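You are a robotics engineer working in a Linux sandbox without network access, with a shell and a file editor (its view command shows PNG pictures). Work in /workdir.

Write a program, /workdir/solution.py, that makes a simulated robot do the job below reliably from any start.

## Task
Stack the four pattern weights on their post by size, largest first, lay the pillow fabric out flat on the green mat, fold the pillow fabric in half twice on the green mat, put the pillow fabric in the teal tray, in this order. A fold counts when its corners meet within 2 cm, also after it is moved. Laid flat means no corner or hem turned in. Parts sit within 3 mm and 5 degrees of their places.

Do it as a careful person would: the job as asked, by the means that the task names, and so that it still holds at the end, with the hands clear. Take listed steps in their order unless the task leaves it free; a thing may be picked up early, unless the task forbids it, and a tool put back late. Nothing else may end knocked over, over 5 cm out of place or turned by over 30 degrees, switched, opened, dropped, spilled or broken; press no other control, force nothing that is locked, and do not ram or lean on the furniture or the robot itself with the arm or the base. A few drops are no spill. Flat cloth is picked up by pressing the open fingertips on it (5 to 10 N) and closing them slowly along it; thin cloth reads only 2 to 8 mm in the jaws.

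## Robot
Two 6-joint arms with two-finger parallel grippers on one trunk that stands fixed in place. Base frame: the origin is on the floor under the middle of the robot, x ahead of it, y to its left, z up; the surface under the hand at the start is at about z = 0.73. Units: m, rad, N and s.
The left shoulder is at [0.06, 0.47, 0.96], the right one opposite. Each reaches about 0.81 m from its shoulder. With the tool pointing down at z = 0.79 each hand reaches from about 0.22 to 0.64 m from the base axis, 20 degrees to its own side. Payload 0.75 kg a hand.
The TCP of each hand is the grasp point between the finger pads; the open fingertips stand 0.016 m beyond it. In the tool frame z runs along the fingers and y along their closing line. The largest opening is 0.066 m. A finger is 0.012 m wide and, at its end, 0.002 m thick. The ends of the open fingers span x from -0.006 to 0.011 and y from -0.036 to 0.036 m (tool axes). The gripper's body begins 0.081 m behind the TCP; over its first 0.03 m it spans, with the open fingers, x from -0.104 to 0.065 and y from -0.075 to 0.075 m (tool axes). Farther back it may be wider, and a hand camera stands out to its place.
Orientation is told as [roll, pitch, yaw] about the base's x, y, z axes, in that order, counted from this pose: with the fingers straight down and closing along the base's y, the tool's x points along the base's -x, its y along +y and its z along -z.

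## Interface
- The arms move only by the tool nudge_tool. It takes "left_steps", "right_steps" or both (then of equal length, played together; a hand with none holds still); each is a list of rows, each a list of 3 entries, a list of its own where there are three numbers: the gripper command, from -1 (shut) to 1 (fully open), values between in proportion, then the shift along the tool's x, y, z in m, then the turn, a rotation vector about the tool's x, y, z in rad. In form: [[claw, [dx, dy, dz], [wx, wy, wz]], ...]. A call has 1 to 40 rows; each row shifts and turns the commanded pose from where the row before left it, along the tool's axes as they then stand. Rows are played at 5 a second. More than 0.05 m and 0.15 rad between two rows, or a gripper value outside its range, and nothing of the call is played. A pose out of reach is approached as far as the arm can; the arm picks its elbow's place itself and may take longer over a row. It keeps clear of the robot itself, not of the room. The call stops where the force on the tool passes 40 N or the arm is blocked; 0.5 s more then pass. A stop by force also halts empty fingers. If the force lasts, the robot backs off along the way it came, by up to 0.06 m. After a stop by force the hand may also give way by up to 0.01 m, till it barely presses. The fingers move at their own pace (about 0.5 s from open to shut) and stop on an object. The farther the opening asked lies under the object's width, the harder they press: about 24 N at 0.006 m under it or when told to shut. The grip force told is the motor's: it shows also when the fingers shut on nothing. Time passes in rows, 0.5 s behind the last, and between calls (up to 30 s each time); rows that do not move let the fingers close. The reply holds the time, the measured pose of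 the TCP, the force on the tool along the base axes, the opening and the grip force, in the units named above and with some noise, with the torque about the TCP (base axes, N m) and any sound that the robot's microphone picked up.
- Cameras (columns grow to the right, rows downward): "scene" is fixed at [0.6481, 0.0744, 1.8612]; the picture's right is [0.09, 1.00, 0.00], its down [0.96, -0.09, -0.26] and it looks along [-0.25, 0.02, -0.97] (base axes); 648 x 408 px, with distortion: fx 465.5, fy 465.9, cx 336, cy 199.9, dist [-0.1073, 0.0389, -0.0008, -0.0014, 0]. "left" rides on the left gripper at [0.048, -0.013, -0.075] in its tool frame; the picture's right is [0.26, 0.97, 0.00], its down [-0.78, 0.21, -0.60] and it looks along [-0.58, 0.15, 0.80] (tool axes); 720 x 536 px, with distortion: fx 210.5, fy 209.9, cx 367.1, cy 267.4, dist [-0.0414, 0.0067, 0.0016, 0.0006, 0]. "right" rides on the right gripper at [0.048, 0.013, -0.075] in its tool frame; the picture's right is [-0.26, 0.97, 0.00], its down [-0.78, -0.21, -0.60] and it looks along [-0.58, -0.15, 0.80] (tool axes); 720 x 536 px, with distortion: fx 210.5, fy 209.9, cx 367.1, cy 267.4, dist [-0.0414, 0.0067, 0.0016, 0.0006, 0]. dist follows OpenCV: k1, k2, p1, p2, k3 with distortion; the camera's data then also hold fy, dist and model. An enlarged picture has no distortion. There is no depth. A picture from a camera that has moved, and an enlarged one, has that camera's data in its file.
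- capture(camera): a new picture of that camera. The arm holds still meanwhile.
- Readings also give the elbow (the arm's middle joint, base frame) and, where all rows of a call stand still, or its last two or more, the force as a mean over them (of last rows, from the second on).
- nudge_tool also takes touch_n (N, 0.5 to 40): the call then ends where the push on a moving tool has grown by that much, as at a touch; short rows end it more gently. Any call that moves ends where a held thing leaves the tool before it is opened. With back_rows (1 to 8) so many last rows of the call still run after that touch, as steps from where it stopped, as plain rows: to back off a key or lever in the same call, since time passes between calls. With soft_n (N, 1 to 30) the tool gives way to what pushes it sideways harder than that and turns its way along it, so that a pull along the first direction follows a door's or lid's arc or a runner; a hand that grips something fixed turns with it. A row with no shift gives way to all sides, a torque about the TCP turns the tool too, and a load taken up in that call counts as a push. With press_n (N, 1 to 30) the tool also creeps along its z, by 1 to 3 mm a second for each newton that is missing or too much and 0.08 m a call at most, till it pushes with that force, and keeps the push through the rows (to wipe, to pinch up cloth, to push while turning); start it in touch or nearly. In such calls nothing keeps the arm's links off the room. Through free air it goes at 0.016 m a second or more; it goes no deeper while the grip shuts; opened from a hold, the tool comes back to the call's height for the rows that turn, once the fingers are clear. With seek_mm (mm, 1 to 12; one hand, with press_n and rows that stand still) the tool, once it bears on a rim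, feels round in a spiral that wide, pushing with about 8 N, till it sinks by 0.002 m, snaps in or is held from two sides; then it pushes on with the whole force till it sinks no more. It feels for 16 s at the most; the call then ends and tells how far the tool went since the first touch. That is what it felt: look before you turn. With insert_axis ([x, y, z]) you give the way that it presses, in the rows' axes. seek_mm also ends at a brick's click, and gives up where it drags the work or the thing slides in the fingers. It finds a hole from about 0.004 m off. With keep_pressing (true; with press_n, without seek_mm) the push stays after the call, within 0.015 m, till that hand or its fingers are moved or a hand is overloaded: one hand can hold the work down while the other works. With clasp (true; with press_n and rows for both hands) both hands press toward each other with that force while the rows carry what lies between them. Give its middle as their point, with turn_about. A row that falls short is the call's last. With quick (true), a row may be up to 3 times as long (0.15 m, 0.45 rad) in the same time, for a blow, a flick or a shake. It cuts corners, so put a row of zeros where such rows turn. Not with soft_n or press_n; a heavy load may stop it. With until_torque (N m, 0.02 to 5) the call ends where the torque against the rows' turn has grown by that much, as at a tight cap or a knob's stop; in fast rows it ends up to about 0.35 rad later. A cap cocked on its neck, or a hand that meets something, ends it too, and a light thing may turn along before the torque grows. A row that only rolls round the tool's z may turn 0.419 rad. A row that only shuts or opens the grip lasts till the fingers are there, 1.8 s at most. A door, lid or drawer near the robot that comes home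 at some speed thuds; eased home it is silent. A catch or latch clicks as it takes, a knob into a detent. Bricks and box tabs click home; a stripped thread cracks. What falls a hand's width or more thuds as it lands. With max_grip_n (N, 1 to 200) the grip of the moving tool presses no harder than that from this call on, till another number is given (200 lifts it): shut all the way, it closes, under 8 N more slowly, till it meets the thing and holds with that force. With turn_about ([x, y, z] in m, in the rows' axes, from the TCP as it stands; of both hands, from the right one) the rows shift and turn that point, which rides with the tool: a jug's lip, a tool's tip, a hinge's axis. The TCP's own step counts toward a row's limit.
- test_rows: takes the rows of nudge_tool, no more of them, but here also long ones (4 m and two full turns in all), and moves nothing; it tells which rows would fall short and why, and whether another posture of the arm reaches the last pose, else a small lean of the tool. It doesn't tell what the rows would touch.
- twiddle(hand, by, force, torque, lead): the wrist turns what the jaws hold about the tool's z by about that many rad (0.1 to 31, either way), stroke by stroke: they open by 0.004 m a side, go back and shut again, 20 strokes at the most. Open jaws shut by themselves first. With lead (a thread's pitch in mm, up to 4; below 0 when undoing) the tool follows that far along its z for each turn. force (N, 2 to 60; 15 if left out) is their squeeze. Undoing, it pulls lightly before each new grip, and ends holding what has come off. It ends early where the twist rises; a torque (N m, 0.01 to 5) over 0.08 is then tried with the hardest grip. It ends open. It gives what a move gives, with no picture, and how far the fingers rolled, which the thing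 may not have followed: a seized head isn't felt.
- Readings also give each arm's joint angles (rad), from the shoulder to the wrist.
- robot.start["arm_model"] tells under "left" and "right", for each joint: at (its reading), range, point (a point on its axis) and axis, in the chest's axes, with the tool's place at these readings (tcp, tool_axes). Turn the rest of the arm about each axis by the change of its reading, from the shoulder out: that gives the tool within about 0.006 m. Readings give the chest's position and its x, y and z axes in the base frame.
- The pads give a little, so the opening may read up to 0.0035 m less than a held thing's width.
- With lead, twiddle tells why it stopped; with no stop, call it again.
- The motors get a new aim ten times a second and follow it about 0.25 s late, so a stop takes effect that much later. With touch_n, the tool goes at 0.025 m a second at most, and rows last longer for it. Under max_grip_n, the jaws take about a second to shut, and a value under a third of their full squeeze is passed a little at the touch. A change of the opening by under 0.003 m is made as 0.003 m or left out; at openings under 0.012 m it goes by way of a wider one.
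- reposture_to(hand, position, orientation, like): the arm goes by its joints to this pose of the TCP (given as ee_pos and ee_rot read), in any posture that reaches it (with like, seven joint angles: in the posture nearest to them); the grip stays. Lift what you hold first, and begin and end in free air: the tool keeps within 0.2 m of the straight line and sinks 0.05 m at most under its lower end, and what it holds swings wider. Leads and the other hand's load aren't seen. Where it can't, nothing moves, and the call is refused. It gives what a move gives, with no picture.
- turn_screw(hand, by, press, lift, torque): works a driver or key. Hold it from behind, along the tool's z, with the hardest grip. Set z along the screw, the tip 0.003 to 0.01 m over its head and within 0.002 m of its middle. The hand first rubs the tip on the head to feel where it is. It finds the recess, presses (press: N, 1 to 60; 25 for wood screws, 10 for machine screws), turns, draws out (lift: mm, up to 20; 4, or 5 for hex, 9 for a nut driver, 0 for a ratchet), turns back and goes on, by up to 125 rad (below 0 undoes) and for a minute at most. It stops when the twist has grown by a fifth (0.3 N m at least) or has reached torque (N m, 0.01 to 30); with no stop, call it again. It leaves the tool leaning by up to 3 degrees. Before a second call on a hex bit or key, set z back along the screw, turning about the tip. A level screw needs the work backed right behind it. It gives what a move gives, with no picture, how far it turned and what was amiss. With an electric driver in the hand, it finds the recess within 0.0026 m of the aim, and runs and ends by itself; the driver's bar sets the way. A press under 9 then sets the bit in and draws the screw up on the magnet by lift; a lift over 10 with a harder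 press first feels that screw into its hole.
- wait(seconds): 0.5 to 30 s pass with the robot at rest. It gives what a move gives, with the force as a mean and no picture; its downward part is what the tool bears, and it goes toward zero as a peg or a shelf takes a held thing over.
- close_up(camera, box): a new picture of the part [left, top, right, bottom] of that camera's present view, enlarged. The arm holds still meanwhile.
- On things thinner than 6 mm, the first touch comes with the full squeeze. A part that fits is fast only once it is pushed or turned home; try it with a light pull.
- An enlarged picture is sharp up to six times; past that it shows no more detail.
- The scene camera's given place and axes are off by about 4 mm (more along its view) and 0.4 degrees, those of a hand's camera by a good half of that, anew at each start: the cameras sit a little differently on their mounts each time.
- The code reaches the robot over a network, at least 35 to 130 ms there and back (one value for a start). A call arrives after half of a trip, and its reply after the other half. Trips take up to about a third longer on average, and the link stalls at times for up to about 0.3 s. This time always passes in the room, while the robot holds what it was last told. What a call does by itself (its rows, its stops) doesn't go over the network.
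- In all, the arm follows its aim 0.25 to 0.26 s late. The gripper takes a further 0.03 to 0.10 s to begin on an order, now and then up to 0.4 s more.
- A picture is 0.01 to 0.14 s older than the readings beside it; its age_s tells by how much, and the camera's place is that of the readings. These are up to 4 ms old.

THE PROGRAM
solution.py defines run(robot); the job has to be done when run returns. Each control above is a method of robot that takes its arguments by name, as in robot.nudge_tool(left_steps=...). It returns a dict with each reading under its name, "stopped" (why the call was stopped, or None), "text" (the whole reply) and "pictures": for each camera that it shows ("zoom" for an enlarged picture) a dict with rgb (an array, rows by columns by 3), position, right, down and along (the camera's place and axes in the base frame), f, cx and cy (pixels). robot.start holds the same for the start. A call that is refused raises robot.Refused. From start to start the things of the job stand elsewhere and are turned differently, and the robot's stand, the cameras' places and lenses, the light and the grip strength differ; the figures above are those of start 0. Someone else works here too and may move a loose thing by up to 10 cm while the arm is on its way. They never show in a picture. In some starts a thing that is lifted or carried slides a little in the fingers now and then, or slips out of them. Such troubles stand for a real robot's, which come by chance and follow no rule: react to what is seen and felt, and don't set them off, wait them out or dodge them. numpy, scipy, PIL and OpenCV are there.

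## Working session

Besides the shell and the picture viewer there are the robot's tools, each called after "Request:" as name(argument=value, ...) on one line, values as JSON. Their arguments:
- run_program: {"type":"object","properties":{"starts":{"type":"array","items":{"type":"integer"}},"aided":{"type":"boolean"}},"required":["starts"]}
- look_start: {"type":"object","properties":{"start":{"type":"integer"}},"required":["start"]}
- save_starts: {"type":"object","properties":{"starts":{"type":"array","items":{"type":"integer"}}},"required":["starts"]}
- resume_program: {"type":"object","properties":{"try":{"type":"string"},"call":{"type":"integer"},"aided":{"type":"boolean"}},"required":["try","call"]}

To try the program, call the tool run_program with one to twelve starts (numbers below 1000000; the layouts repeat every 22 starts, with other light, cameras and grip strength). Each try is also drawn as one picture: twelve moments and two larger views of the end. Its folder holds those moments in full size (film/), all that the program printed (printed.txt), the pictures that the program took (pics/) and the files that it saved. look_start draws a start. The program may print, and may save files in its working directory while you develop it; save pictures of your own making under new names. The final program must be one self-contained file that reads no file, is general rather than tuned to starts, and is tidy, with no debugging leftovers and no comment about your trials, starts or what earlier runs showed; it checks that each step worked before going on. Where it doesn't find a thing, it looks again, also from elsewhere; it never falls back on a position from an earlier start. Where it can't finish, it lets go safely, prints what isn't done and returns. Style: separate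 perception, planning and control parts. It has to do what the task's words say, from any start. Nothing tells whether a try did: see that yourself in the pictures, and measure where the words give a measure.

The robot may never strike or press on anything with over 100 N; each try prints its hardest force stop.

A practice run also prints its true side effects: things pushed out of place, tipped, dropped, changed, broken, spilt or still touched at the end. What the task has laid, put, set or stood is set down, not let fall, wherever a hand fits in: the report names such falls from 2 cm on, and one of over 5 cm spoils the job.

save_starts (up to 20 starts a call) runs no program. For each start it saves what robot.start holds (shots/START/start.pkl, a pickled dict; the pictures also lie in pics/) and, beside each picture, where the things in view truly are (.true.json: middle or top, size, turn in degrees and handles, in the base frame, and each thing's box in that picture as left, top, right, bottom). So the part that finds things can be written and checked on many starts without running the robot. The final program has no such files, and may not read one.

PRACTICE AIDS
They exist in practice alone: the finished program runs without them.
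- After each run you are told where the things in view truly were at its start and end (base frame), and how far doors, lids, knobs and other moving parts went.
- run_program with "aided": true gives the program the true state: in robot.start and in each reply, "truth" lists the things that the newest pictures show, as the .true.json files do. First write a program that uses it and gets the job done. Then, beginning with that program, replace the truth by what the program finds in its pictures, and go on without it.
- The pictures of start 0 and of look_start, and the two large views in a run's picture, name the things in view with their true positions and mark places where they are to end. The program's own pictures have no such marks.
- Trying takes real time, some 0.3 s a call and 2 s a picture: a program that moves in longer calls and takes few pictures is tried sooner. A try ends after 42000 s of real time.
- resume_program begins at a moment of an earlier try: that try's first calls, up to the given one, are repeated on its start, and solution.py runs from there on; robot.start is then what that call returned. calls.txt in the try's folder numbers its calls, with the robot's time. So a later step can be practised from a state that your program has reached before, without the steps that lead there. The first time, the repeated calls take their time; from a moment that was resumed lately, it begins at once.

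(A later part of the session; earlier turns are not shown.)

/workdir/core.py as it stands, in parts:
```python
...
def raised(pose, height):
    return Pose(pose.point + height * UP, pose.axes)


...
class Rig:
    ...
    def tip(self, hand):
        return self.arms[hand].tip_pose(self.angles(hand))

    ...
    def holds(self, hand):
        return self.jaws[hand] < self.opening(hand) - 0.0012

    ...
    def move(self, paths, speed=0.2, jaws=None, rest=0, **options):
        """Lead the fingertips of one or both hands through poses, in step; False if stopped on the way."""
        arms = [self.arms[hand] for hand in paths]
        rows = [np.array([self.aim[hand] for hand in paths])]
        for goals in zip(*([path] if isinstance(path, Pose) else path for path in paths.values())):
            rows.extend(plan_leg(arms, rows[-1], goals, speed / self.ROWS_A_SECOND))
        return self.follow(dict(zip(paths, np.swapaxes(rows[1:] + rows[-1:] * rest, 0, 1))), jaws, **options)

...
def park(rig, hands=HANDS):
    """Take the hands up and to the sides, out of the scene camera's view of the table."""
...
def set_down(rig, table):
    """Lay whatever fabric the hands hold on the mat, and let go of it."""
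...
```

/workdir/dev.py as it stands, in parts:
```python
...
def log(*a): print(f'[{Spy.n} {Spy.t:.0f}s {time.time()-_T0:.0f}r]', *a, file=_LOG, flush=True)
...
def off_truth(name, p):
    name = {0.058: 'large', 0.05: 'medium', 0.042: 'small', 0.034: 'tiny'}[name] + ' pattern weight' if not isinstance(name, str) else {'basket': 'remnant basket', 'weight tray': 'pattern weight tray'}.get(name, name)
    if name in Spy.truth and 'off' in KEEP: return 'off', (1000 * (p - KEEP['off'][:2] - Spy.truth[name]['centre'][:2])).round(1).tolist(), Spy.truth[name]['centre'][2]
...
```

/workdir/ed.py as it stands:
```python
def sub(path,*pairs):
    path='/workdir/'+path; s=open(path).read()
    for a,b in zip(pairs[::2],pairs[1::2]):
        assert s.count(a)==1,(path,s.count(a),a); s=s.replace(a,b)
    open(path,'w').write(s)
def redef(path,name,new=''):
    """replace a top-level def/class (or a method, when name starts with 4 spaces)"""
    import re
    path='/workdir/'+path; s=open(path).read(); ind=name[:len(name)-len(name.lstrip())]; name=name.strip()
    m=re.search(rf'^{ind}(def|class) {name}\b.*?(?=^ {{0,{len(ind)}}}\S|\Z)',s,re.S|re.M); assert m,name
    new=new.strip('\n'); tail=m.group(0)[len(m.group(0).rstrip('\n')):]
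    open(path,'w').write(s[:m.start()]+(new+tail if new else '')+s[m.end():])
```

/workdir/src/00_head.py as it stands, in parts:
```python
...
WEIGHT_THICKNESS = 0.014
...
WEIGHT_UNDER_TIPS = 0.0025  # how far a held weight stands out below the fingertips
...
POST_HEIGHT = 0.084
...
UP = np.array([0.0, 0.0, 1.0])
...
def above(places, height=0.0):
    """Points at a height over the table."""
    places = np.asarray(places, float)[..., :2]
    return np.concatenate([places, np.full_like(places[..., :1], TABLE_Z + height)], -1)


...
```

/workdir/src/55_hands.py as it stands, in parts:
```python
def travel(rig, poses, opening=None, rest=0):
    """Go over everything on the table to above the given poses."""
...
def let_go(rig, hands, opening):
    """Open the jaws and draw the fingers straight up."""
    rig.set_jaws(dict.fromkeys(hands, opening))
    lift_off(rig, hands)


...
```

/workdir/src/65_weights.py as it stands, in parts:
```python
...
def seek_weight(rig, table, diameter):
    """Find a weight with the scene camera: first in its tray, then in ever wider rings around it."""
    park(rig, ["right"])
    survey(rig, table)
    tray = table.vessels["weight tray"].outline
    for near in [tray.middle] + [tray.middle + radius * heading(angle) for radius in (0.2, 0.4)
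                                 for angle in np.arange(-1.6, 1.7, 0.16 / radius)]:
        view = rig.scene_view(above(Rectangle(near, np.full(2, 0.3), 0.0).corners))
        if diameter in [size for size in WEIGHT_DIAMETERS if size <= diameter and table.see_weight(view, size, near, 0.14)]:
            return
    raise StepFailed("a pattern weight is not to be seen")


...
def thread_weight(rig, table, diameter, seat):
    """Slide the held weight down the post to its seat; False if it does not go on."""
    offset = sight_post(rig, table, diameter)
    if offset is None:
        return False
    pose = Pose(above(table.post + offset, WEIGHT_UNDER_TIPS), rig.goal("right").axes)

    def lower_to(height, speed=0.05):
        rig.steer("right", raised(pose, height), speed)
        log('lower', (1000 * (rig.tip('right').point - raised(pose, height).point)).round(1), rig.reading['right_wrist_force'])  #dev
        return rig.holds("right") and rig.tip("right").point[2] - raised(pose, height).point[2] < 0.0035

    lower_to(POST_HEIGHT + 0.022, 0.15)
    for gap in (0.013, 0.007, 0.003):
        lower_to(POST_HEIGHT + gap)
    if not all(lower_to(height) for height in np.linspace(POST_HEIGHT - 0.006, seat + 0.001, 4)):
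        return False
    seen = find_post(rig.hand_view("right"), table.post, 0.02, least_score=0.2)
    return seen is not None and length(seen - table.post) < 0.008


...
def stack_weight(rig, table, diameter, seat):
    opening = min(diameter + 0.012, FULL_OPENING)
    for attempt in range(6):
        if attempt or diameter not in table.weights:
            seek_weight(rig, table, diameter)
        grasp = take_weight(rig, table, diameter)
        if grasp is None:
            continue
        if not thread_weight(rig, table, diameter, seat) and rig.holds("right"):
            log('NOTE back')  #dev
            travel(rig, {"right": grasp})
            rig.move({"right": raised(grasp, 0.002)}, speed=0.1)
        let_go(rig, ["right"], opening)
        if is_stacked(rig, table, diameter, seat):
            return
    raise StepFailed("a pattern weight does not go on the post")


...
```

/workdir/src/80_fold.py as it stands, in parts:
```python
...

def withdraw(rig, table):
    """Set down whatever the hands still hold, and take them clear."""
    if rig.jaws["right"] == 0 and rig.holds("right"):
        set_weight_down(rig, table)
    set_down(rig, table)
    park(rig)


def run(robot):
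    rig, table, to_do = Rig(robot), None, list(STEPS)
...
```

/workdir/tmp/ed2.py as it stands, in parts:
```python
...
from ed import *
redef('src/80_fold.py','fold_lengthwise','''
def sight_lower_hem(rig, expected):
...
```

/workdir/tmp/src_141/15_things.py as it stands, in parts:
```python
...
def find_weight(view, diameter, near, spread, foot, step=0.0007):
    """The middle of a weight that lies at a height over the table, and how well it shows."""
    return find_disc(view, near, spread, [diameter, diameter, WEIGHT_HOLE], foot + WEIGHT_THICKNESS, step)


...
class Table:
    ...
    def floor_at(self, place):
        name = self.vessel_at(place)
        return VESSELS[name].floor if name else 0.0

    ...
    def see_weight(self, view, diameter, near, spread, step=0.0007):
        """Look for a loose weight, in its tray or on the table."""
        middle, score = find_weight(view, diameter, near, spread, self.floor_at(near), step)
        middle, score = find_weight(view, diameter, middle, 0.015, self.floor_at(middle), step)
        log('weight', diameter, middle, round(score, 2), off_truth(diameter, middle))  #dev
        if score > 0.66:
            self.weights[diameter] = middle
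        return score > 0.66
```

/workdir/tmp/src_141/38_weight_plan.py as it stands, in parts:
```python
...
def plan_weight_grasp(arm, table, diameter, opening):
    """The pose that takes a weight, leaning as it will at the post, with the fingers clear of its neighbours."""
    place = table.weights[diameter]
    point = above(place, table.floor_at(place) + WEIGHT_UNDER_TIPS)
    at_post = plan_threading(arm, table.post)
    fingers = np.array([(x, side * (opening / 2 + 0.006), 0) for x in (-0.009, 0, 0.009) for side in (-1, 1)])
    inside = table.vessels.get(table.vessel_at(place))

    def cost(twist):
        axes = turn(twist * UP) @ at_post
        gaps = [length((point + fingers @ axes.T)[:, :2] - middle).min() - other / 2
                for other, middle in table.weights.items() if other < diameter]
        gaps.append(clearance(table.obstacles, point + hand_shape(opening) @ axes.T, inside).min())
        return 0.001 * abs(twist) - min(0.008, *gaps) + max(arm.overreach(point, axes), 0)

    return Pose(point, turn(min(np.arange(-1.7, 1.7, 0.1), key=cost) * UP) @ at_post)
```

```bash
cd /workdir; cat src/75_fabric.py; cat e38.py; cat v.sh mk.py; cat tmp/nt.sh
```

```text
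def look_at_fabric(rig, table):
    """The fabric's silhouette, from an enlarged picture of wherever it lies."""
    for _ in range(3):
        extent = fabric_extent(rig.scene_view())
        if extent is not None:
            top = TopView(rig.scene_view(above(extent.grown(0.05).corners)), extent.middle,
                          length(extent.size) / 2 + 0.05, 0.001, table.floor_at(extent.middle) + 0.003)
            for patch in fabric_patches(top):
                fab(); log('   seen', round(top.area(patch), 4), Silhouette(top, patch).box)  #dev
                return Silhouette(top, patch)
    raise Mishap("the fabric is not to be seen")


def look_afresh(rig, table):
    """Take the hands out of the way and see how everything stands; tells the fabric's silhouette."""
    park(rig)
    survey(rig, table)
    return look_at_fabric(rig, table)


def take_tip(rig, table, hand, tip, bite, later):
    """Pinch a tip of the fabric after a close look at it; its middle line is to run in another direction later.

    Tells the grip."""
    arm, swing = rig.arms[hand], wrapped(bearing(later) - bearing(tip.inward))
    pose, cost = plan_bite(arm, table, tip, bite, swing)
    if cost > 10:
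        raise Mishap("a tip of the fabric is out of reach")
    if not travel(rig, {hand: pose}, bite.opening):
        raise Mishap("a hand was stopped on its way")
    if table.vessel_at(tip.place) == "basket":
        return gather(rig, hand, pose)
    tip = tip_near(rig.hand_view(hand), tip)
    closer, cost = plan_bite(arm, table, tip, bite, swing)
    log('closer', (1000 * (closer.point - pose.point)).round(), round(cost, 2))  #dev
    return grip_on(tip, pinch(rig, hand, closer if cost < 10 else pose))


def span_of(rig):
    return float(length(rig.goal("left").point - rig.goal("right").point))


def hang_from(rig, hand, place):
    """Lift the fabric clear of everything by one hand, and bring it over a place."""
    arm, start = rig.arms[hand], rig.goal(hand)
    rig.move({hand: [reaching(arm, np.maximum(start.point, above(start.point, 0.15)), facing_of(start)),
                     reaching(arm, above(arm.within(start.point, 0.58), 0.56)),
                     reaching(arm, above(arm.within(place, 0.7), 0.55))]}, speed=0.24, rest=2)


def trail(rig, hand, stations):
    """Trail the fabric from the other hand's side across the mat; stations tell the way gone and the height."""
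    hang_from(rig, hand, np.array([0.42, -0.15 * SIDE[hand]]))
    first = rig.goal(hand).point[:2]
    rig.move({hand: [reaching(rig.arms[hand], above(first + (0.0, SIDE[hand] * way), height)) for way, height in stations]})


def set_down(rig, table):
    """Lay whatever fabric the hands hold on the mat, and let go of it."""
    hands = [hand for hand in HANDS if rig.jaws[hand] <= FABRIC_GRIP]
    if len(hands) == 2:
        stations = [held_across(table.mat, -0.05, np.clip(span_of(rig), 0.22, 0.34), height) for height in (0.2, 0.02)]
        rig.move(plan_carry(rig.arms, table, {hand: facing_of(rig.goal(hand)) for hand in HANDS}, stations))
    elif hands:
        park(rig, [OTHER[hands[0]]])
        trail(rig, hands[0], [(0.0, 0.42), (0.3, 0.1), (0.32, 0.02)])
    if hands:
        let_go(rig, hands, 0.05)


def hold_out(rig, table, spot, grips, way, stations):
    """Carry the held edge of the fabric through stations, as it is to be laid down going ahead (1) or back (-1)."""
    ahead, across = spot.axes.T
    facings = {hand: heading(bearing(-way * ahead - SIDE[hand] * across) + grips[hand].skew) for hand in HANDS}
    carry(rig, table, facings, [held_across(spot, *station) for station in stations], 0.15, rest=2)
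    fab()  #dev


def sight_hanging_tip(rig, hand, twist):
    """Turn the hanging fabric, bring its lowest tip to the height of a level hand, and find it; None if it is gone."""
    arm, holder = rig.arms[hand], rig.arms[OTHER[hand]]
    top = rig.goal(OTHER[hand]).point
    region = Rectangle(top[:2], np.full(2, 0.22), bearing(arm.outward(top)))
    rig.move({hand: side_pose(arm, above(top, 0.28), 0.2)}, jaws={hand: FULL_OPENING})
    tip = hanging_tip([rig.hand_view(hand)], region._replace(size=region.size * [0, 1]), (0.01, 0.42))
    if tip is None:
        return None
    rise = min(TABLE_Z + 0.15 - tip.point[2], TABLE_Z + 0.63 - top[2])
    height = tip.point[2] + rise - TABLE_Z
    facing = heading(bearing(holder.outward(top)) + twist)
    rig.move({OTHER[hand]: reaching(holder, top + rise * UP, facing)}, rest=2)
    views = []
    for aside in (-0.13, 0.22, 0.03):
        rig.move({hand: side_pose(arm, above(top, height + 0.05), 0.15, SIDE[hand] * aside)}, rest=1)
        views.append(rig.hand_view(hand, np.concatenate([above(region.grown(-0.03).corners, height + way)
                                                         for way in (-0.05, 0.04)])))
    return hanging_tip(views, region, (max(height - 0.06, 0.08), height + 0.05))


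def take_hanging_corner(rig, hand):
    """Take the lowest corner of the fabric that hangs from the other hand, once it is turned edgeways
    to the jaws. Tells the way from grip to grip."""
    arm, holder, twist = rig.arms[hand], OTHER[hand], 0.0
    clear = side_pose(arm, above(rig.goal(holder).point, 0.28), 0.2)
    rig.swing(hand, clear)
    for tolerance in (0.55, 0.55, 0.7, 0.9, 1.6, 1.6):
        tip = sight_hanging_tip(rig, hand, twist)
        log('NOTE tip', tip_error(rig, hand, tip and tip.point))  #dev
        if tip is None:
            break
        askew = wrapped(2 * (tip.plane - bearing(arm.outward(tip.point)))) / 2
        log('NOTE', round(np.degrees(askew)))  #dev
        twist = wrapped(2 * (twist - askew)) / 2 if abs(twist - askew) > 2.2 else twist - askew
        if abs(askew) > tolerance:
            continue
        grip = tip.point + HANGING_GRIP.offset[0] * UP
        rig.move({hand: [side_pose(arm, grip, back) for back in (0.09, 0.03)]})
        rig.hand_view(hand)  #dev
        rig.steer(hand, side_pose(arm, grip, -0.016))
        rig.set_jaws({hand: AIR_GRIP}, rows=3)
        log('PINCHED', hand, rig.opening(hand))  #dev
        if rig.opening(hand) > AIR_GRIP + 0.0003:
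            chord, grip = span_of(rig), grip + 0.05 * UP
            aslant = grip + (chord - 0.04) * unit([0, SIDE[holder], 1])
            rig.move({hand: side_pose(arm, grip), holder: reaching(rig.arms[holder], aslant, facing_of(rig.goal(holder)))})
            rig.swing(hand, side_pose(arm, grip + 0.02 * UP, lean=0.4))
            return chord
        rig.set_jaws({hand: FULL_OPENING})
        rig.move({hand: side_pose(arm, grip, 0.12)})
    rig.swing(hand, side_pose(arm, clear.point, lean=0.3))
    raise Mishap("no corner of the fabric hangs free")


def trail_next_corner(rig, table, spot, hand, chord):
    """Trail the fabric away from the robot, and let go with the hand that has no corner.

    Tells the corner for that hand to take, or None."""
    keeper, span = OTHER[hand], np.clip(chord - 0.012, 0.24, 0.44)
    grips = {keeper: HANGING_GRIP, hand: Grip(None, bearing(facing_of(rig.goal(hand))) + SIDE[hand] * np.pi / 2)}
    lane = Rectangle(np.array([0.3, spot.middle[1] / 2]), None, 0.0)
    hold_out(rig, table, lane, grips, 0, [(0.12, span - 0.01, 0.4), (0.0, span, 0.4)])
    hold_out(rig, table, lane, grips, 0, [(0.0, span, 0.37), (0.31, span, 0.09)])
    loosed = above(rig.goal(hand).point, 0.04)
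    carry(rig, table, {hand: facing_of(rig.goal(hand))}, [{hand: loosed}])
    let_go(rig, [hand], 0.04)
    park(rig, [hand])
    return next_corner(rig.arms[hand], table, look_at_fabric(rig, table), hem_bite(hand, -1), rig.goal(keeper).point, loosed)


def unfurl(rig, table, spot, hand):
    """Open out the fabric that a hand holds by any point. The other hand takes the corner that hangs lowest,
    and the first one then takes the next corner. Till that gives them a long hem, they go on by turns."""
    for _ in range(4):
        if Spy.t > KEEP.get('limit', 1e9): raise StepFailed('time')  #dev
        hang_from(rig, hand, np.array([0.44, 0.03 * SIDE[hand]]))
        corner = trail_next_corner(rig, table, spot, hand, take_hanging_corner(rig, OTHER[hand]))
        if corner is None:
            log('NOTE no corner', held_corners(rig))  #dev
            hand = OTHER[hand]
            continue
        log('NOTE', held_corners(rig), which_corner(corner))  #dev
        grip = take_tip(rig, table, hand, corner, hem_bite(hand, -1), np.array([1.0, -SIDE[hand]]))
        seen = lay_out(rig, table, spot, {hand: grip, OTHER[hand]: HANGING_GRIP}, -1, HEM_SPAN + 0.015)
        if seen.is_spread():
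            return
        if seen.depth(rig.goal(hand).point) < -0.09:
            hand = OTHER[hand]
        let_go(rig, [OTHER[hand]], 0.04)
        park(rig, [OTHER[hand]])
    raise Mishap("the fabric shows no long hem")


def trail_out(rig, table, spot, grips, way, stations):
    """Hang the fabric up by the long hem in the hands and lower it through stations."""
    carry(rig, table, {hand: facing_of(rig.goal(hand)) for hand in HANDS},
          [{hand: above(rig.goal(hand).point, 0.14) for hand in HANDS}])
    hold_out(rig, table, spot, grips, way, [(0.0, stations[0][1] - 0.005, 0.38), stations[0]])
    hold_out(rig, table, spot, grips, way, stations[1:])


def lay_out(rig, table, spot, grips, way, span=HEM_SPAN):
    """Lay the fabric on its spot by the long hem in the hands, going ahead (1) or back (-1), and let go
    if it has spread. Tells its silhouette before that."""
    trail_out(rig, table, spot, grips, way, [(way * (0.14 - short), span, height) for short, height in landing(0.3, 0.024)])
    seen = look_at_fabric(rig, table)
    log('NOTE dis', round(1000 * seen.disorder(-way)), *map(which_corner, seen.hem(-way).values()))  #dev
    if seen.is_spread():
        unpinch(rig, table, grips, hem_corners(*spot.corners[list(Silhouette.HEMS[way])], way))
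    return seen


def take_hem(rig, table, spot, seen, way):
    """Take the far (1) or the near (-1) hem by both its ends; tells the grips."""
    ahead, across = spot.axes.T
    grips = {}
    for hand, corner in seen.hem(way).items():
        grips[hand] = take_tip(rig, table, hand, corner, hem_bite(hand, way), -way * ahead - SIDE[hand] * across)
        if len(grips) == 1:
            rig.move({hand: shifted(rig.goal(hand), -0.03 * SIDE[hand] * across)})
    log('grips', grips)  #dev
    return grips


def smooth(rig, table, seen):
    """Stretch slack lines and rub turned-in corners open, each once at most; tells the fabric's silhouette."""
    done = []
    while seen.is_spread():
        gaps(); log('NOTE', ''.join('xo'[int(o)] for o in seen.open_corners()), round(1000 * seen.deepest_dent()), round(1000 * table.mat.depth(seen.rim).min()))  #dev
        opened = seen.open_corners()
        slack = [line for line in (*seen.HEMS.values(), *seen.DIAGONALS)
                 if line not in done and seen.shortfall(line) > 0.012 and opened[list(line)].all()]
        tucked = [index for index in range(4) if index not in done and not opened[index]]
        if seen.worst_shortfall() > 0.04 or opened.sum() < 2:
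            break
        if tucked:
            done.append(tucked[0])
            plan = plan_rub(rig.arms, table, seen, tucked[0])
            log('NOTE rub', tucked[0], plan is not None)  #dev
            if plan:
                rub(rig, *plan)
        elif slack and opened.all():
            done.append(max(slack, key=seen.shortfall))
            log('NOTE stretch', *done[-1])  #dev
            stroke(rig, table, plan_stretch(seen, done[-1]))
        else:
            break
        seen = look_afresh(rig, table)
    return seen


def spread_out(rig, table, tried):
    """Get the fabric to lie flat on the mat, from whatever state it is in; tells its silhouette."""
    way = 1
    for _ in range(8):
        seen, spot = smooth(rig, table, look_afresh(rig, table)), plan_spot(table)
        if table.mat.depth(seen.rim).min() > -0.003 and seen.is_flat():
            return seen
        if Spy.t > KEEP.get('limit', 1e9): raise StepFailed('time')  #dev
        if seen.is_spread():
            way = min((-1, 1), key=lambda option: seen.disorder(option) + 0.005 * (option == way))
            log('NOTE relay', way)  #dev
            if not lay_out(rig, table, spot, take_hem(rig, table, spot, seen, way), way).is_spread():
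                raise Mishap("a corner has slipped out")
        else:
            hand, tip = plan_heap_grip(rig.arms, table, seen, tried)
            tried.append(tip.place)
            take_tip(rig, table, hand, tip, HEAP_BITE, tip.inward)
            unfurl(rig, table, spot, hand)
    raise Mishap("the fabric does not lie flat")


def main(robot):
    rig=Rig(robot); table=Table(calibrate(rig)); KEEP.update(limit=V.get('limit',300),again=V.get('again',0),seed=V.get('seed',0)); CHOICES.update(V.get('choices',{})); P.update(V.get('P',{}))
    try:
        if V.get('weights'):
            park(rig); survey(rig,table); stack_weights(rig,table); Q=np.array(Spy.truth['weight post']['centre'])
            log('NOTE W',[ss(1000*(np.array(Spy.truth[n+' pattern weight']['centre'])-[*Q[:2],0.73])) for n in ('large','medium','small','tiny')])
        put_fabric_away(rig,table,[]); log('NOTE DONE',round(Spy.t))
    except StepFailed as e: log('NOTE FAILED',e)
#!/bin/bash
# v.sh experiment 'variant' run:call...
e=$1; echo "V=$2" > tmp/v.py; shift; shift; ./mk.py $e,tmp/v.py "$@"
#!/usr/bin/env python3
"""mk.py [experiment.py [run call]] : build solution.py"""
import sys, glob, pickle, base64, zlib, re
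src=''.join(open(f).read() for f in sorted(glob.glob('/workdir/src/*.py')))
open('/workdir/core.py','w').write(src+'\ndef log(*a): pass\ndef off_truth(*a): pass\ndef top_error(*a): pass\n')
if len(sys.argv)==1:
    out=''.join(l for l in src.splitlines(True) if not l.rstrip().endswith('#dev')).rstrip()+'\n'
else:
    out=src.replace('def run(robot)','def real_run(robot)')+open('/workdir/dev.py').read()+''.join(open(f).read() for f in sys.argv[1].split(','))
    if len(sys.argv)>2:
        D=[]
        for arg in sys.argv[2:]:
            r,n=arg.split(':'); d=pickle.load(open(f'/workdir/runs/{r}/state.pkl','rb')); n=int(n)
            d['state']=d.pop('states')[n]; d['n']=n; d['name']=r; D.append(d)
        out+='\nSTATE=%r\n'%base64.b64encode(zlib.compress(pickle.dumps(D)))
open('/workdir/solution.py','w').write(out); compile(out,'solution.py','exec')
#!/bin/bash
for d in /workdir/runs/$1_start*; do echo "== ${d##*/}"; grep -E "NOTE|PINCH|STOP|GAPS|Trace|Error$2" $d/log.txt | sed -E 's/^\[([0-9]+) [0-9]+s [0-9]+r\] */\1 /; s/NOTE //; s/stopped in row [0-9]+ //; s/; the commanded.*//; s/the held thing left the tool/LT/; s/PINCHED (.)[a-z]+ /P\1/' | cut -c1-150 | tr '\n' '|'; echo; done
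```

```bash
cd /workdir; cp -r src tmp/src_147; cat > tmp/ed1.py <<'EOF'
from ed import *
W='src/65_weights.py'
sub(W,'''    if not all(lower_to(height) for height in np.linspace(POST_HEIGHT - 0.006, seat + 0.001, 4)):
        return False
''','''    # A weight that has slid down in the fingers is seated early.
    for height, allowance in zip(np.linspace(POST_HEIGHT - 0.006, seat + 0.001, 4), (0.0035, 0.0035, 0.0035, 0.009)):
        if lower_to(height) > allowance or not rig.holds("right"):
            return False
''',
'''        return rig.holds("right") and rig.tip("right").point[2] - raised(pose, height).point[2] < 0.0035
''','''        return rig.tip("right").point[2] - raised(pose, height).point[2]
''',
'''    def lower_to(height, speed=0.05):
''','''    def lower_to(height, speed=0.05):
        """Tells how far the hand stays above that height."""
''',
'''        if not thread_weight(rig, table, diameter, seat) and rig.holds("right"):
            log('NOTE back')  #dev
            travel(rig, {"right": grasp})
            rig.move({"right": raised(grasp, 0.002)}, speed=0.1)
        let_go(rig, ["right"], opening)
''','''        seated = False
        try:
            seated = thread_weight(rig, table, diameter, seat)
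        finally:
            if not seated and rig.holds("right"):
                log('NOTE back')  #dev
                travel(rig, {"right": grasp})
                rig.move({"right": raised(grasp, 0.002)}, speed=0.1)
            let_go(rig, ["right"], opening)
''')
T='src/15_things.py'
redef(T,'see_weight',None) if False else None
sub(T,'''        """Look for a loose weight, in its tray or on the table."""
        middle, score = find_weight(view, diameter, near, spread, self.floor_at(near), step)
        middle, score = find_weight(view, diameter, middle, 0.015, self.floor_at(middle), step)
        log('weight', diameter, middle, round(score, 2), off_truth(diameter, middle))  #dev
        if score > 0.66:
            self.weights[diameter] = middle
        return score > 0.66
''','''        """Look for a loose weight: in its tray, on the table, or else fallen onto another one."""
        for beneath in (0.0, WEIGHT_THICKNESS):
            middle, score = find_weight(view, diameter, near, spread, self.floor_at(near) + beneath, step)
            foot = self.floor_at(middle) + beneath
            middle, score = find_weight(view, diameter, middle, 0.015, foot, step)
            log('weight', diameter, middle, beneath, round(score, 2), off_truth(diameter, middle))  #dev
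            if score > 0.66:
                self.weights[diameter] = above(middle, foot)
                return True
        return False
''')
sub('src/38_weight_plan.py','''    point = above(place, table.floor_at(place) + WEIGHT_UNDER_TIPS)
''','''    point = place + WEIGHT_UNDER_TIPS * UP
''','''[:, :2] - middle).min()''','''[:, :2] - middle[:2]).min()''')
sub('src/80_fold.py','''def withdraw(rig, table):
    """Set down whatever the hands still hold, and take them clear."""
    if rig.jaws["right"] == 0 and rig.holds("right"):
        set_weight_down(rig, table)
    set_down(rig, table)
    park(rig)


''','','''        withdraw(rig, table)
''','''        set_down(rig, table)
        park(rig)
''')
EOF
python3 tmp/ed1.py; cat src/10_view.py; cat dev.py
```

```text
# ====================================================================== perception

class View:
    """A picture with the pose and the lens of its camera."""

    def __init__(self, picture, gains=1.0):
        self.rgb = np.ascontiguousarray(np.clip(np.round(np.asarray(picture["rgb"]) * gains), 0, 255), np.uint8)
        axes = np.array([picture["right"], picture["down"], picture["along"]]).T
        self.pose = Pose(np.array(picture["position"], float), turn(turn_vector(axes)))
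        self.focal = np.array([picture["f"], picture.get("fy", picture["f"])], float)
        self.centre = np.array([picture["cx"], picture["cy"]], float)
        self.distortion = np.array(picture.get("dist", np.zeros(5)), float)

    @property
    def size(self):
        return np.array(self.rgb.shape[1::-1])

    def pixels(self, points):
        """Where points show in the picture; far outside it for those out of view."""
        local = (np.asarray(points) - self.pose.point) @ self.pose.axes
        x, y = np.moveaxis(np.clip(local[..., :2] / np.maximum(local[..., 2:], 1e-4), -4, 4), -1, 0)
        k1, k2, p1, p2, k3 = self.distortion
        r = x * x + y * y
        gain = 1 + r * (k1 + r * (k2 + r * k3))
        bent = [x * gain + 2 * p1 * x * y + p2 * (r + 2 * x * x),
                y * gain + 2 * p2 * x * y + p1 * (r + 2 * y * y)]
        return self.centre + self.focal * np.stack(bent, -1)

    def rays(self, pixels):
        lens = np.array([[self.focal[0], 0, self.centre[0]], [0, self.focal[1], self.centre[1]], [0, 0, 1]])
        flat = cv2.undistortPointsIter(np.asarray(pixels, float).reshape(-1, 1, 2), lens, self.distortion,
                                       None, None, (cv2.TERM_CRITERIA_COUNT, 25, 0)).reshape(-1, 2)
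        return unit(np.c_[flat, np.ones(len(flat))] @ self.pose.axes.T)

    def box_around(self, points):
        """The part of the picture that holds these points: left, top, right, bottom."""
        pixels = self.pixels(points)
        low = np.clip(np.floor(pixels.min(0)), 0, self.size - 16)
        high = np.clip(np.ceil(pixels.max(0)), low + 16, self.size)
        return [int(value) for value in (*low, *high)]

    def sample(self, points, image=None):
        """Colours (or another image's values) at a two-way array of points; zero out of view."""
        pixels = np.float32(np.clip(self.pixels(points), -9, 9999))
        return cv2.remap(self.rgb if image is None else image, pixels[..., 0], pixels[..., 1], cv2.INTER_LINEAR)


def hit_level(origin, rays, height=0.0):
    """Where rays meet the level plane at a height over the table."""
    return origin[:2] + rays[:, :2] * ((TABLE_Z + height - origin[2]) / rays[:, 2:])


class TopView:
    """A picture redrawn as a square map of a level plane: rows run along x, columns along y."""

    def __init__(self, view, middle, reach, step, height=0.0):
        self.step = step
        self.origin = np.asarray(middle)[:2] - reach
        count = int(round(2 * reach / step)) + 1
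        self.places = self.origin + step * np.moveaxis(np.mgrid[:count, :count], 0, -1)
        self.rgb = view.sample(above(self.places, height))

    def sample(self, places, image=None):
        cells = np.float32((places - self.origin) / self.step)
        return cv2.remap(self.rgb if image is None else image, cells[..., 1], cells[..., 0], cv2.INTER_LINEAR)

    def disc(self, diameter):
        width = 2 * int(round(diameter / self.step / 2)) + 1
        return cv2.getStructuringElement(cv2.MORPH_ELLIPSE, (width, width))

    def opened(self, mask, diameter):
        return cv2.morphologyEx(np.uint8(mask), cv2.MORPH_OPEN, self.disc(diameter)) > 0

    def closed(self, mask, diameter):
        return cv2.morphologyEx(np.uint8(mask), cv2.MORPH_CLOSE, self.disc(diameter)) > 0

    def area(self, mask):
        return np.count_nonzero(mask) * self.step ** 2

    def patches(self, mask, least_area):
        """The mask's connected parts with their holes filled, largest first."""
        labels, _ = ndimage.label(mask)
        areas = np.bincount(labels.ravel())[1:] * self.step ** 2
        return [ndimage.binary_fill_holes(labels == k + 1) for k in np.argsort(-areas) if areas[k] >= least_area]

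    def outline(self, mask):
        """Places along the rim of a patch, anticlockwise."""
        rims, _ = cv2.findContours(np.uint8(mask), cv2.RETR_EXTERNAL, cv2.CHAIN_APPROX_NONE)
        return self.origin + self.step * max(rims, key=len)[:, 0, ::-1]


def hue_saturation_value(rgb):
    """Hue in degrees; saturation and value from 0 to 1."""
    return cv2.split(cv2.cvtColor(cv2.GaussianBlur(np.float32(rgb) / 255, (0, 0), 1.0), cv2.COLOR_RGB2HSV))


def tint(rgb):
    """How far colours lie from green toward magenta: about 0 for grey, and the same in light and shade."""
    light = np.log(cv2.GaussianBlur(np.float32(rgb), (0, 0), 1.0) + 12)
    return light @ np.float32([1, -2, 1])


def colour_gains(view):
    """The gains that take the warm or cold cast out of a camera's pictures, judging by the green mat."""
    rgb = TopView(view, WORK_AREA.middle, 0.2, 0.004).rgb
    green = np.float32(rgb[tint(rgb) < -0.25])
    warmth = np.median(np.log((green[:, 0] + 1) / (green[:, 2] + 1))) - MAT_WARMTH if len(green) > 100 else 0.0
    return np.exp(warmth * np.array([-0.5, 0.0, 0.5]))


def mat_coloured(rgb):
    hue, saturation, value = hue_saturation_value(rgb)
    return (hue > 100) & (hue < 175) & (saturation > 0.1) & (value > 0.14)


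def wood_coloured(rgb):
    hue, saturation, value = hue_saturation_value(rgb)
    return (hue > 24) & (hue < 65) & (saturation > 0.08) & (value > 0.45)


def find_mat(view):
    top = TopView(view, (0.5, 0.0), 0.6, 0.002)
    for patch in top.patches(top.opened(top.closed(mat_coloured(top.rgb), 0.006), 0.02), 0.1):
        seen = Rectangle.around(top.outline(patch))
        if np.abs(seen.size - MAT_SIZE).max() < 0.03:
            return seen._replace(size=MAT_SIZE)
    return None


def grid_line_pixels(rgb):
    """Pixels on the middles of the mat's pale lines, and the lines' directions there."""
    on_mat = cv2.morphologyEx(np.uint8(mat_coloured(rgb)), cv2.MORPH_CLOSE, np.ones((3, 3)))
    on_mat = cv2.erode(on_mat, np.ones((9, 9))) > 0
    light = cv2.GaussianBlur(np.log(np.float32(rgb).mean(2) + 10), (0, 0), 1.3)
    dy, dx = np.gradient(light)
    (dxy, dxx), dyy = np.gradient(dx), np.gradient(dy, axis=0)
    crest = np.maximum(np.hypot((dxx - dyy) / 2, dxy) - (dxx + dyy) / 2, 1e-9) * on_mat + 1e-9
    if on_mat.sum() < 2000:
        return np.zeros((0, 2)), np.zeros((0, 2))
    at = np.nonzero(crest > min(0.008, np.percentile(crest[on_mat], 85)))
    sine, cosine = (cv2.GaussianBlur(part * crest ** 2, (0, 0), 2)[at] for part in (-2 * dxy, dyy - dxx))
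    across = heading(np.arctan2(sine, cosine) / 2)
    offset = (dx[at] * across[:, 0] + dy[at] * across[:, 1]) / crest[at]
    keep = np.nonzero(np.abs(offset) < 0.6)[0]
    keep = keep[::len(keep) // 2500 + 1]
    return (np.c_[at[1], at[0]] + across * offset[:, None])[keep], across[keep, ::-1] * [1, -1]


def camera_pose_on_mat(view, mat, far_off=False):
    """The camera's true pose, from the grid in its picture and its rough pose; None if unclear.

    far_off: the rough pose may be wrong by several degrees and by whole cells."""
    pixels, along = grid_line_pixels(view.rgb)
    if len(pixels) < 400:
        return None
    mat_axes = turn(mat.yaw * UP)
    rays = view.rays(pixels) @ mat_axes
    normals = unit(np.cross(rays, view.rays(pixels + along) @ mat_axes))
    swing = np.zeros(3)
    for scale in (0.08, 0.03) if far_off else ():
        swing = least_squares(lambda w: np.abs(normals @ turn(w).T)[:, :2].min(1), swing,
                              loss="arctan", f_scale=scale).x
    slant = np.abs(normals @ turn(swing).T)[:, :2]
    keep = (slant.min(1) < 0.1) & (rays[:, 2] < -0.45)
    rays, axis = rays[keep], slant[keep].argmax(1)
    if np.bincount(axis, minlength=2).min() < 100:
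        return None

    def in_cells(guess):
        places = hit_level(guess[3:], rays @ turn(guess[:3]).T)
        return places[np.arange(len(axis)), axis] / GRID_PITCH - 0.5

    def miss(guess):
        off_line = (in_cells(guess) + 0.5) % 1 - 0.5
        return off_line * GRID_PITCH * rays[:, 2] ** 2 * view.focal[0] / (guess[5] - TABLE_Z)

    def phases(guess):
        waves = np.exp(2j * np.pi * in_cells(guess))
        return np.array([waves[axis == k].mean() for k in (0, 1)])

    rough = mat.local(view.pose.point)
    guess = max((np.r_[swing, rough, view.pose.point[2] + rise] for rise in np.arange(-0.02, 0.02, 0.001)),
                key=lambda option: np.abs(phases(option)).sum())
    guess[3:5] -= np.angle(phases(guess)) / (2 * np.pi) * GRID_PITCH
    for scale in (2.0, 0.7):
        guess = least_squares(miss, guess, loss="arctan", f_scale=scale, x_scale="jac", max_nfev=60).x
    if np.mean(np.abs(miss(guess)) < 0.7) < 0.75 or length(guess[:3]) > 0.25:
        return None
    axes = mat_axes @ turn(guess[:3]) @ mat_axes.T @ view.pose.axes
    guess[3:5] -= np.round((guess[3:5] - rough) / GRID_PITCH) * GRID_PITCH
    pose = Pose(np.r_[mat.place(guess[3:5]), guess[5]], axes)
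    return match_mat_outline(view, mat, pose) if far_off else pose


def match_mat_outline(view, mat, pose):
    """Shift a camera pose by the whole grid cells that make the mat's outline fit its picture."""
    rows, columns = np.mgrid[2:view.size[1]:5, 2:view.size[0]:5].reshape(2, -1)
    rays = view.rays(np.c_[columns, rows]) @ view.pose.axes @ pose.axes.T
    green, wood = (hit_level(pose.point, rays[test(view.rgb)[rows, columns] & (rays[:, 2] < -0.3)])
                   for test in (mat_coloured, wood_coloured))

    def misfit(shift):
        wrong = np.sum(mat.depth(green + shift) < -0.003) + np.sum(mat.depth(wood + shift) > 0.003)
        return wrong + 10 * length(shift) / GRID_PITCH

    shift = min((mat.axes @ cells * GRID_PITCH for cells in product((-1, 0, 1), repeat=2)), key=misfit)
    return Pose(pose.point + np.r_[shift, 0], pose.axes)




# ---------------------------------------------------------------- development hooks
import pickle, time, base64, zlib, traceback
np.set_printoptions(precision=4, suppress=True, linewidth=220)
_LOG = open('log.txt', 'w'); _VIEWS = []; _T0 = time.time()
def log(*a): print(f'[{Spy.n} {Spy.t:.0f}s {time.time()-_T0:.0f}r]', *a, file=_LOG, flush=True)
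class Spy:
    n = 0; t = 0.; truth = {}; rig = None; states = {}
    def __init__(s, robot): s._r = robot; s.start = robot.start; s.Refused = robot.Refused; Spy.truth = {t['name']: t for t in robot.start.get('truth', [])}
    def __getattr__(s, name):
        def call(**kw):
            Spy.n += 1
            r = getattr(s._r, name)(**kw); Spy.t = r.get('t', Spy.t)
            Spy.truth.update({t['name']: t for t in r.get('truth', [])})
            extra = [l for l in r['text'].split('\n') if not l.startswith(('t:', 'left_', 'right_', 'chest', 'left joints', 'right joints', 'taken', 'stops so far')) and 'of its own' not in l]
            if extra: log('   >>', name, extra)
            if Spy.rig is not None:
                d = {k: v for k, v in Spy.rig.__dict__.items() if k in ('command', 'aim', 'lead', 'jaws', 'reading', 'adrift')}
                if 't' in r: d['reading'] = r
                d['reading'] = {k: v for k, v in d['reading'].items() if k not in ('pictures', 'truth', 'text', 'arm_model')}
                d['command'] = {h: tuple(p) for h, p in d['command'].items()}
                Spy.states[Spy.n] = pickle.dumps(d)
            return r
        return call
def _spy_view(name):
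    plain = getattr(Rig, name)
    def f(self, *a, **k):
        v = plain(self, *a, **k)
        _VIEWS.append(dict(n=Spy.n, kind=name, hand=a[0] if a and isinstance(a[0], str) else None, pose=tuple(v.pose), focal=v.focal, centre=v.centre, distortion=v.distortion,
                           png=cv2.imencode('.jpg', v.rgb, [cv2.IMWRITE_JPEG_QUALITY, 96, cv2.IMWRITE_JPEG_SAMPLING_FACTOR, cv2.IMWRITE_JPEG_SAMPLING_FACTOR_444])[1], tips={h: tuple(self.tip(h)) for h in HANDS}, opening={h: self.opening(h) for h in HANDS}, truth=dict(Spy.truth)))
        return v
    setattr(Rig, name, f)
_spy_view('hand_view'); _spy_view('scene_view')
_plain_init = Rig.__init__
def _init(self, robot): _plain_init(self, robot); Spy.rig = self
Rig.__init__ = _init
def where(rig, *hands):
    for h in hands or HANDS:
        t, g = rig.tip(h), rig.goal(h)
        log('  ', h, t.point, 'err', (1000 * (t.point - g.point)).round(1), np.degrees(turn_vector(t.axes @ g.axes.T)).round(1), 'F', rig.reading[h + '_wrist_force'], 'o', rig.opening(h), 'q', rig.angles(h).round(2))
def fab():
    f = Spy.truth.get('pillow fabric')
    if f: log('   fabric', f['own_corners'], 'open', f['lies_open'], 'top', f['top_z'], {k: v for k, v in f.items() if k not in ('name', 'corners', 'own_corners', 'lies_open', 'top_z', 'centre')}); return np.array(f['own_corners'])
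def off_truth(name, p):
    name = {0.058: 'large', 0.05: 'medium', 0.042: 'small', 0.034: 'tiny'}[name] + ' pattern weight' if not isinstance(name, str) else {'basket': 'remnant basket', 'weight tray': 'pattern weight tray'}.get(name, name)
    if name in Spy.truth and 'off' in KEEP: return 'off', (1000 * (p - KEEP['off'][:2] - Spy.truth[name]['centre'][:2])).round(1).tolist(), Spy.truth[name]['centre'][2]
KEEP = {}
def restore(robot):
    D = pickle.loads(zlib.decompress(base64.b64decode(STATE)))
    key = lambda r: np.r_[r['t'], r['left_ee_pos'], r['right_ee_pos']]
    d = min(D, key=lambda d: np.abs(key(pickle.loads(d['state'])['reading']) - key(robot.start)).sum()); Spy.which = D.index(d) if 0 else [x is d for x in D].index(True)
    log('resumed', d['name'], d['n'], key(pickle.loads(d['state'])['reading']) - key(robot.start))
    real = robot.start; robot.start = d['start']
    for p in robot.start['pictures'].values(): p['rgb'] = np.zeros(p['rgb'], np.uint8)
    rig = Rig(robot); rig.__dict__.update(pickle.loads(d['state'])); rig.command = {h: Pose(*p) for h, p in rig.command.items()}
    for h in HANDS: rig.arms[h].errors = d['errors'][h]
    rig.gains = d.get('gains', rig.gains)
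    rig.scene.pose = Pose(*d['scene']); Spy.n = d['n']; KEEP.update(d['keep'])
    return rig, Rectangle(*KEEP['mat'])
def run(robot):
    spy = Spy(robot)
    try: main(spy)
    except BaseException: log(traceback.format_exc()); print(traceback.format_exc()[-600:])
    rig = Spy.rig; st = dict(spy.start); st['pictures'] = {c: {**p, 'rgb': p['rgb'].shape} for c, p in st['pictures'].items()}
    pickle.dump(dict(start=st, states=Spy.states, errors={h: rig.arms[h].errors for h in HANDS}, scene=tuple(rig.scene.pose), gains=rig.gains, keep=KEEP), open('state.pkl', 'wb'))
    pickle.dump(_VIEWS, open('views.pkl', 'wb')); log('end')
FOCALS=[465,328,323,335,377,316,358,452,301,287,336,358,420,373,321,294,409,330,454,510,494,323]
def variant(rig, starts):
    return int(np.argmin([abs(FOCALS[s] + 0.5 - rig.scene.focal[0]) for s in starts]))
def true_obstacles():
    out = []; off = KEEP['off'][:2]
    for name, size, h in (('teal tray', None, 0.04), ('remnant basket', None, 0.06), ('pattern weight tray', None, 0.012), ('weight post', 0.088, 0.012), ('weight post', 0.05, 0.084)):
        t = Spy.truth.get(name)
        if t: out.append(Obstacle(Rectangle.around(Rectangle(np.array(t['centre'][:2]) + off, np.array([size, size] if size else t['size'][:2]), 0 if size else np.radians(t['yaw'])).corners), h))
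        else: log('no truth of', name)
    return out
def gaps():
    if not Spy.truth: return
    C = np.array(Spy.truth['pillow fabric']['own_corners']); D = 1000 * length(C[:, None] - C[None]); log('   GAPS', [int(D[a, b]) for a, b in ((0, 1), (1, 2), (2, 3), (3, 0), (0, 2), (1, 3))])

def held_corners(rig):
    if not Spy.truth: return ''
    C=np.array(Spy.truth['pillow fabric']['own_corners'])+KEEP['off']
    return ' '.join(f"{h[0]}{np.argmin(d)}:{1000*d.min():.0f}" for h in HANDS for d in [length(C-rig.tip(h).point)])
def tip_error(rig,h,tip):
    if not Spy.truth: return tip
    C=np.array(Spy.truth['pillow fabric']['own_corners'])+KEEP['off']; k=np.argmin(C[:,2]); top=rig.tip(OTHER[h]).point
    return str((1000*(top[2]-C[:,2])).round().astype(int).tolist()).replace(' ','')+('None' if tip is None else str((1000*(tip-C[k])@turn(bearing(rig.arms[h].outward(top))*UP)).round().astype(int).tolist()).replace(' ',''))
def which_corner(tip):
    if not Spy.truth: return ''
    d=length(TC()-tip.place); return f'c{np.argmin(d)}:{1000*d.min():.0f}'
def TC(): return np.array(Spy.truth['pillow fabric']['own_corners'])[:,:2]+KEEP['off'][:2]
def cg(tag=''):
    if not Spy.truth: return
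    C=np.array(Spy.truth['pillow fabric']['own_corners']); C=1000*(C-[0,0,.73]); D=length(C[:,None]-C[None])
    if D.max()>200: out=pairs()
    else: out=[int(D.max())]+(C-[*C[:,:2].mean(0),0]).round().astype(int).tolist()
    log('NOTE',tag+str(out).replace(' ',''))
def mark():
    if Spy.truth: C=np.array(Spy.truth['pillow fabric']['own_corners']); k=sorted(np.argsort(C[:,2])[:2],key=lambda i:C[i,1]); KEEP['mark']=(k,C[k,:2])
def moved():
    if Spy.truth: k,B=KEEP['mark']; log('NOTE mv'+str((1000*(np.array(Spy.truth['pillow fabric']['own_corners'])[k,:2]-B)).round().astype(int).tolist()).replace(' ',''))
def top_error(place):
    if not Spy.truth: return ''
    C=np.array(Spy.truth['pillow fabric']['own_corners'])+KEEP['off']; k=np.argmax(C[:,2]-(length(C[:,:2]-place)>0.06))
    return str((1000*(place-C[k,:2])).round().astype(int).tolist()).replace(' ','')
def resumed(robot):
    rig,mat=restore(robot); table=Table(mat); view=rig.scene_view()
    for name,t in (('teal tray','teal tray'),('basket','remnant basket'),('weight tray','pattern weight tray')):
        table.see_vessel(view,name,np.array(Spy.truth[t]['centre'][:2]) if t in Spy.truth else np.array([.65,.33]),0.1)
    survey(rig,table); return rig,table
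def polar(tag):
    f=Spy.truth['pillow fabric']; C=1000*np.array(f['own_corners']); m=C[:,:2].mean(0); r=unit(m-1000*np.array(f['centre'][:2]))
    P=(C[:,:2]-m)@np.array([r,leftward(r)]).T; s=lambda v:str(v.round().astype(int).tolist()).replace(' ','')
    log('NOTE',tag,int(length(C[:,None]-C[None]).max()),'r'+s(P[:,0]),'t'+s(P[:,1]),'z'+s(C[:,2]-730))
def modes(tag):
    if not Spy.truth: return
    f=Spy.truth['pillow fabric']; C=1000*np.array(f['own_corners']); m=C[:,:2].mean(0); r=unit(m-1000*np.array(f['centre'][:2]))
    P=(C[:,:2]-m)@np.array([r,leftward(r)*KEEP.get('tsign',1)]).T; s=lambda v:str(v.round().astype(int).tolist()).replace(' ','')
    M=np.array([[1,-1,-1,1],[-1,-1,1,1],[1,-1,1,-1]])/2   # half c0c3 - c1c2, inner - outer, skew
    log('NOTE',tag,int(length(C[:,None]-C[None]).max()),'r'+s(M@P[:,0])+'t'+s(M@P[:,1])+'z%d'%(C[:,2].max()-730))
def TC3(): return 1000*np.array(Spy.truth['pillow fabric']['own_corners'])
def ss(v): return str(np.round(v).astype(int).tolist()).replace(' ','')
def pairs(): C=TC3(); return ss(C[0]-C[1])+ss(C[3]-C[2])
P=dict(b1=0.002,t1=0.,bl=0.002,br=0.002,inset=0.025,lean=0.5,swing=0)
CHOICES={}
def draw(rig):
    rng=KEEP.setdefault('rng',np.random.default_rng(int(rig.scene.focal[0]*100)+KEEP.get('seed',0)))
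    for k,v in CHOICES.items(): P[k]=v[rng.integers(len(v))]
    log('NOTE P',' '.join(f'{k}={P[k]}' for k in CHOICES))
def swing_test(rig,fold):
    g={h:rig.goal(h) for h in HANDS}
    if P['swing'] and fold is FIRST_FOLD and g['left'].point[2]>0.85:
        cg('pre'); rig.move({h:[raised(shifted(g[h],[d,0]),0.02) for d in [0,-0.092]*4] for h in HANDS},speed=0.24,rest=4); rig.move(g,speed=0.1,rest=3)
def true_slant():
    if not Spy.truth: return ''
    d=TC()[1]-TC()[3]; return np.sign(d[0]*d[1])
def halves():
    C=TC3(); j=int(np.argsort(length(C-C[0]))[1]); KEEP['H']=np.array([1 if i in (0,j) else -1 for i in range(4)]); KEEP['L']=np.array([1 if i in (0,4-j) else -1 for i in range(4)])
    KEEP['L']*=1 if KEEP['L']@C[:,2]>0 else -1
def md(tag,r):
    """modes along r (from the crease to the ends) and t (from the first crease to the hems): half, outer-inner, skew"""
    C=TC3(); r=unit(np.array(r,float)); t=leftward(r); t=t*np.sign(t@(C[:,:2].mean(0)-1000*np.array(Spy.truth['pillow fabric']['centre'][:2])))
    H=KEEP['H']*(1 if KEEP['H']@C[:,2]>0 else -1); M=np.array([H,KEEP['L'],[1,-1,1,-1]])/2
    log('NOTE',tag,int(length(C[:,None]-C[None]).max()),'r'+ss(M@C[:,:2]@r)+'t'+ss(M@C[:,:2]@t)+'z'+ss(C[:,2]-730))
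def two(tag):
    if not Spy.truth: return
    C=TC3(); j=np.argsort(length(C-C[0]))[1]; k,l=[i for i in (1,2,3) if i!=j]; log('NOTE',tag,f'0-{j}'+ss(C[0]-C[j])+f'{k}-{l}'+ss(C[k]-C[l]))

def relate():
    if not Spy.truth: return
    C=TC3(); k=np.argsort(C[:,0]); mv=sorted(k[:2],key=lambda i:C[i,2]); low=mv[0]; st=sorted(k[2:],key=lambda i:abs(i-low)==2)
    KEEP['rel']=[(st[1],st[0]),(mv[1],st[0]),(mv[0],st[0])]; log('NOTE near',ss(C[mv[0]]-C[mv[1]]))
def shot(rig,h):
    if not Spy.truth: return
    rig.hand_view(h); C=TC3(); log('NOTE',*[ss(C[a]-C[b]) for a,b in KEEP['rel'][1:]])

def note_gap(corner,T,O,h):
    loc=lambda q:1000*np.r_[corner.axes@(q[:2]-O[:2]),q[2]-TABLE_Z]
    if Spy.truth: C=TC3()/1000+KEEP['off']; log('NOTE gap',round(1000*length(np.r_[(T-O)[:2],h])),ss(loc(T)),'true',round(1000*length(C[:,None]-C[None]).max()),ss([loc(c) for c in C]))
    else: log('NOTE gap',round(1000*length(np.r_[(T-O)[:2],h])),ss(loc(T)))
```

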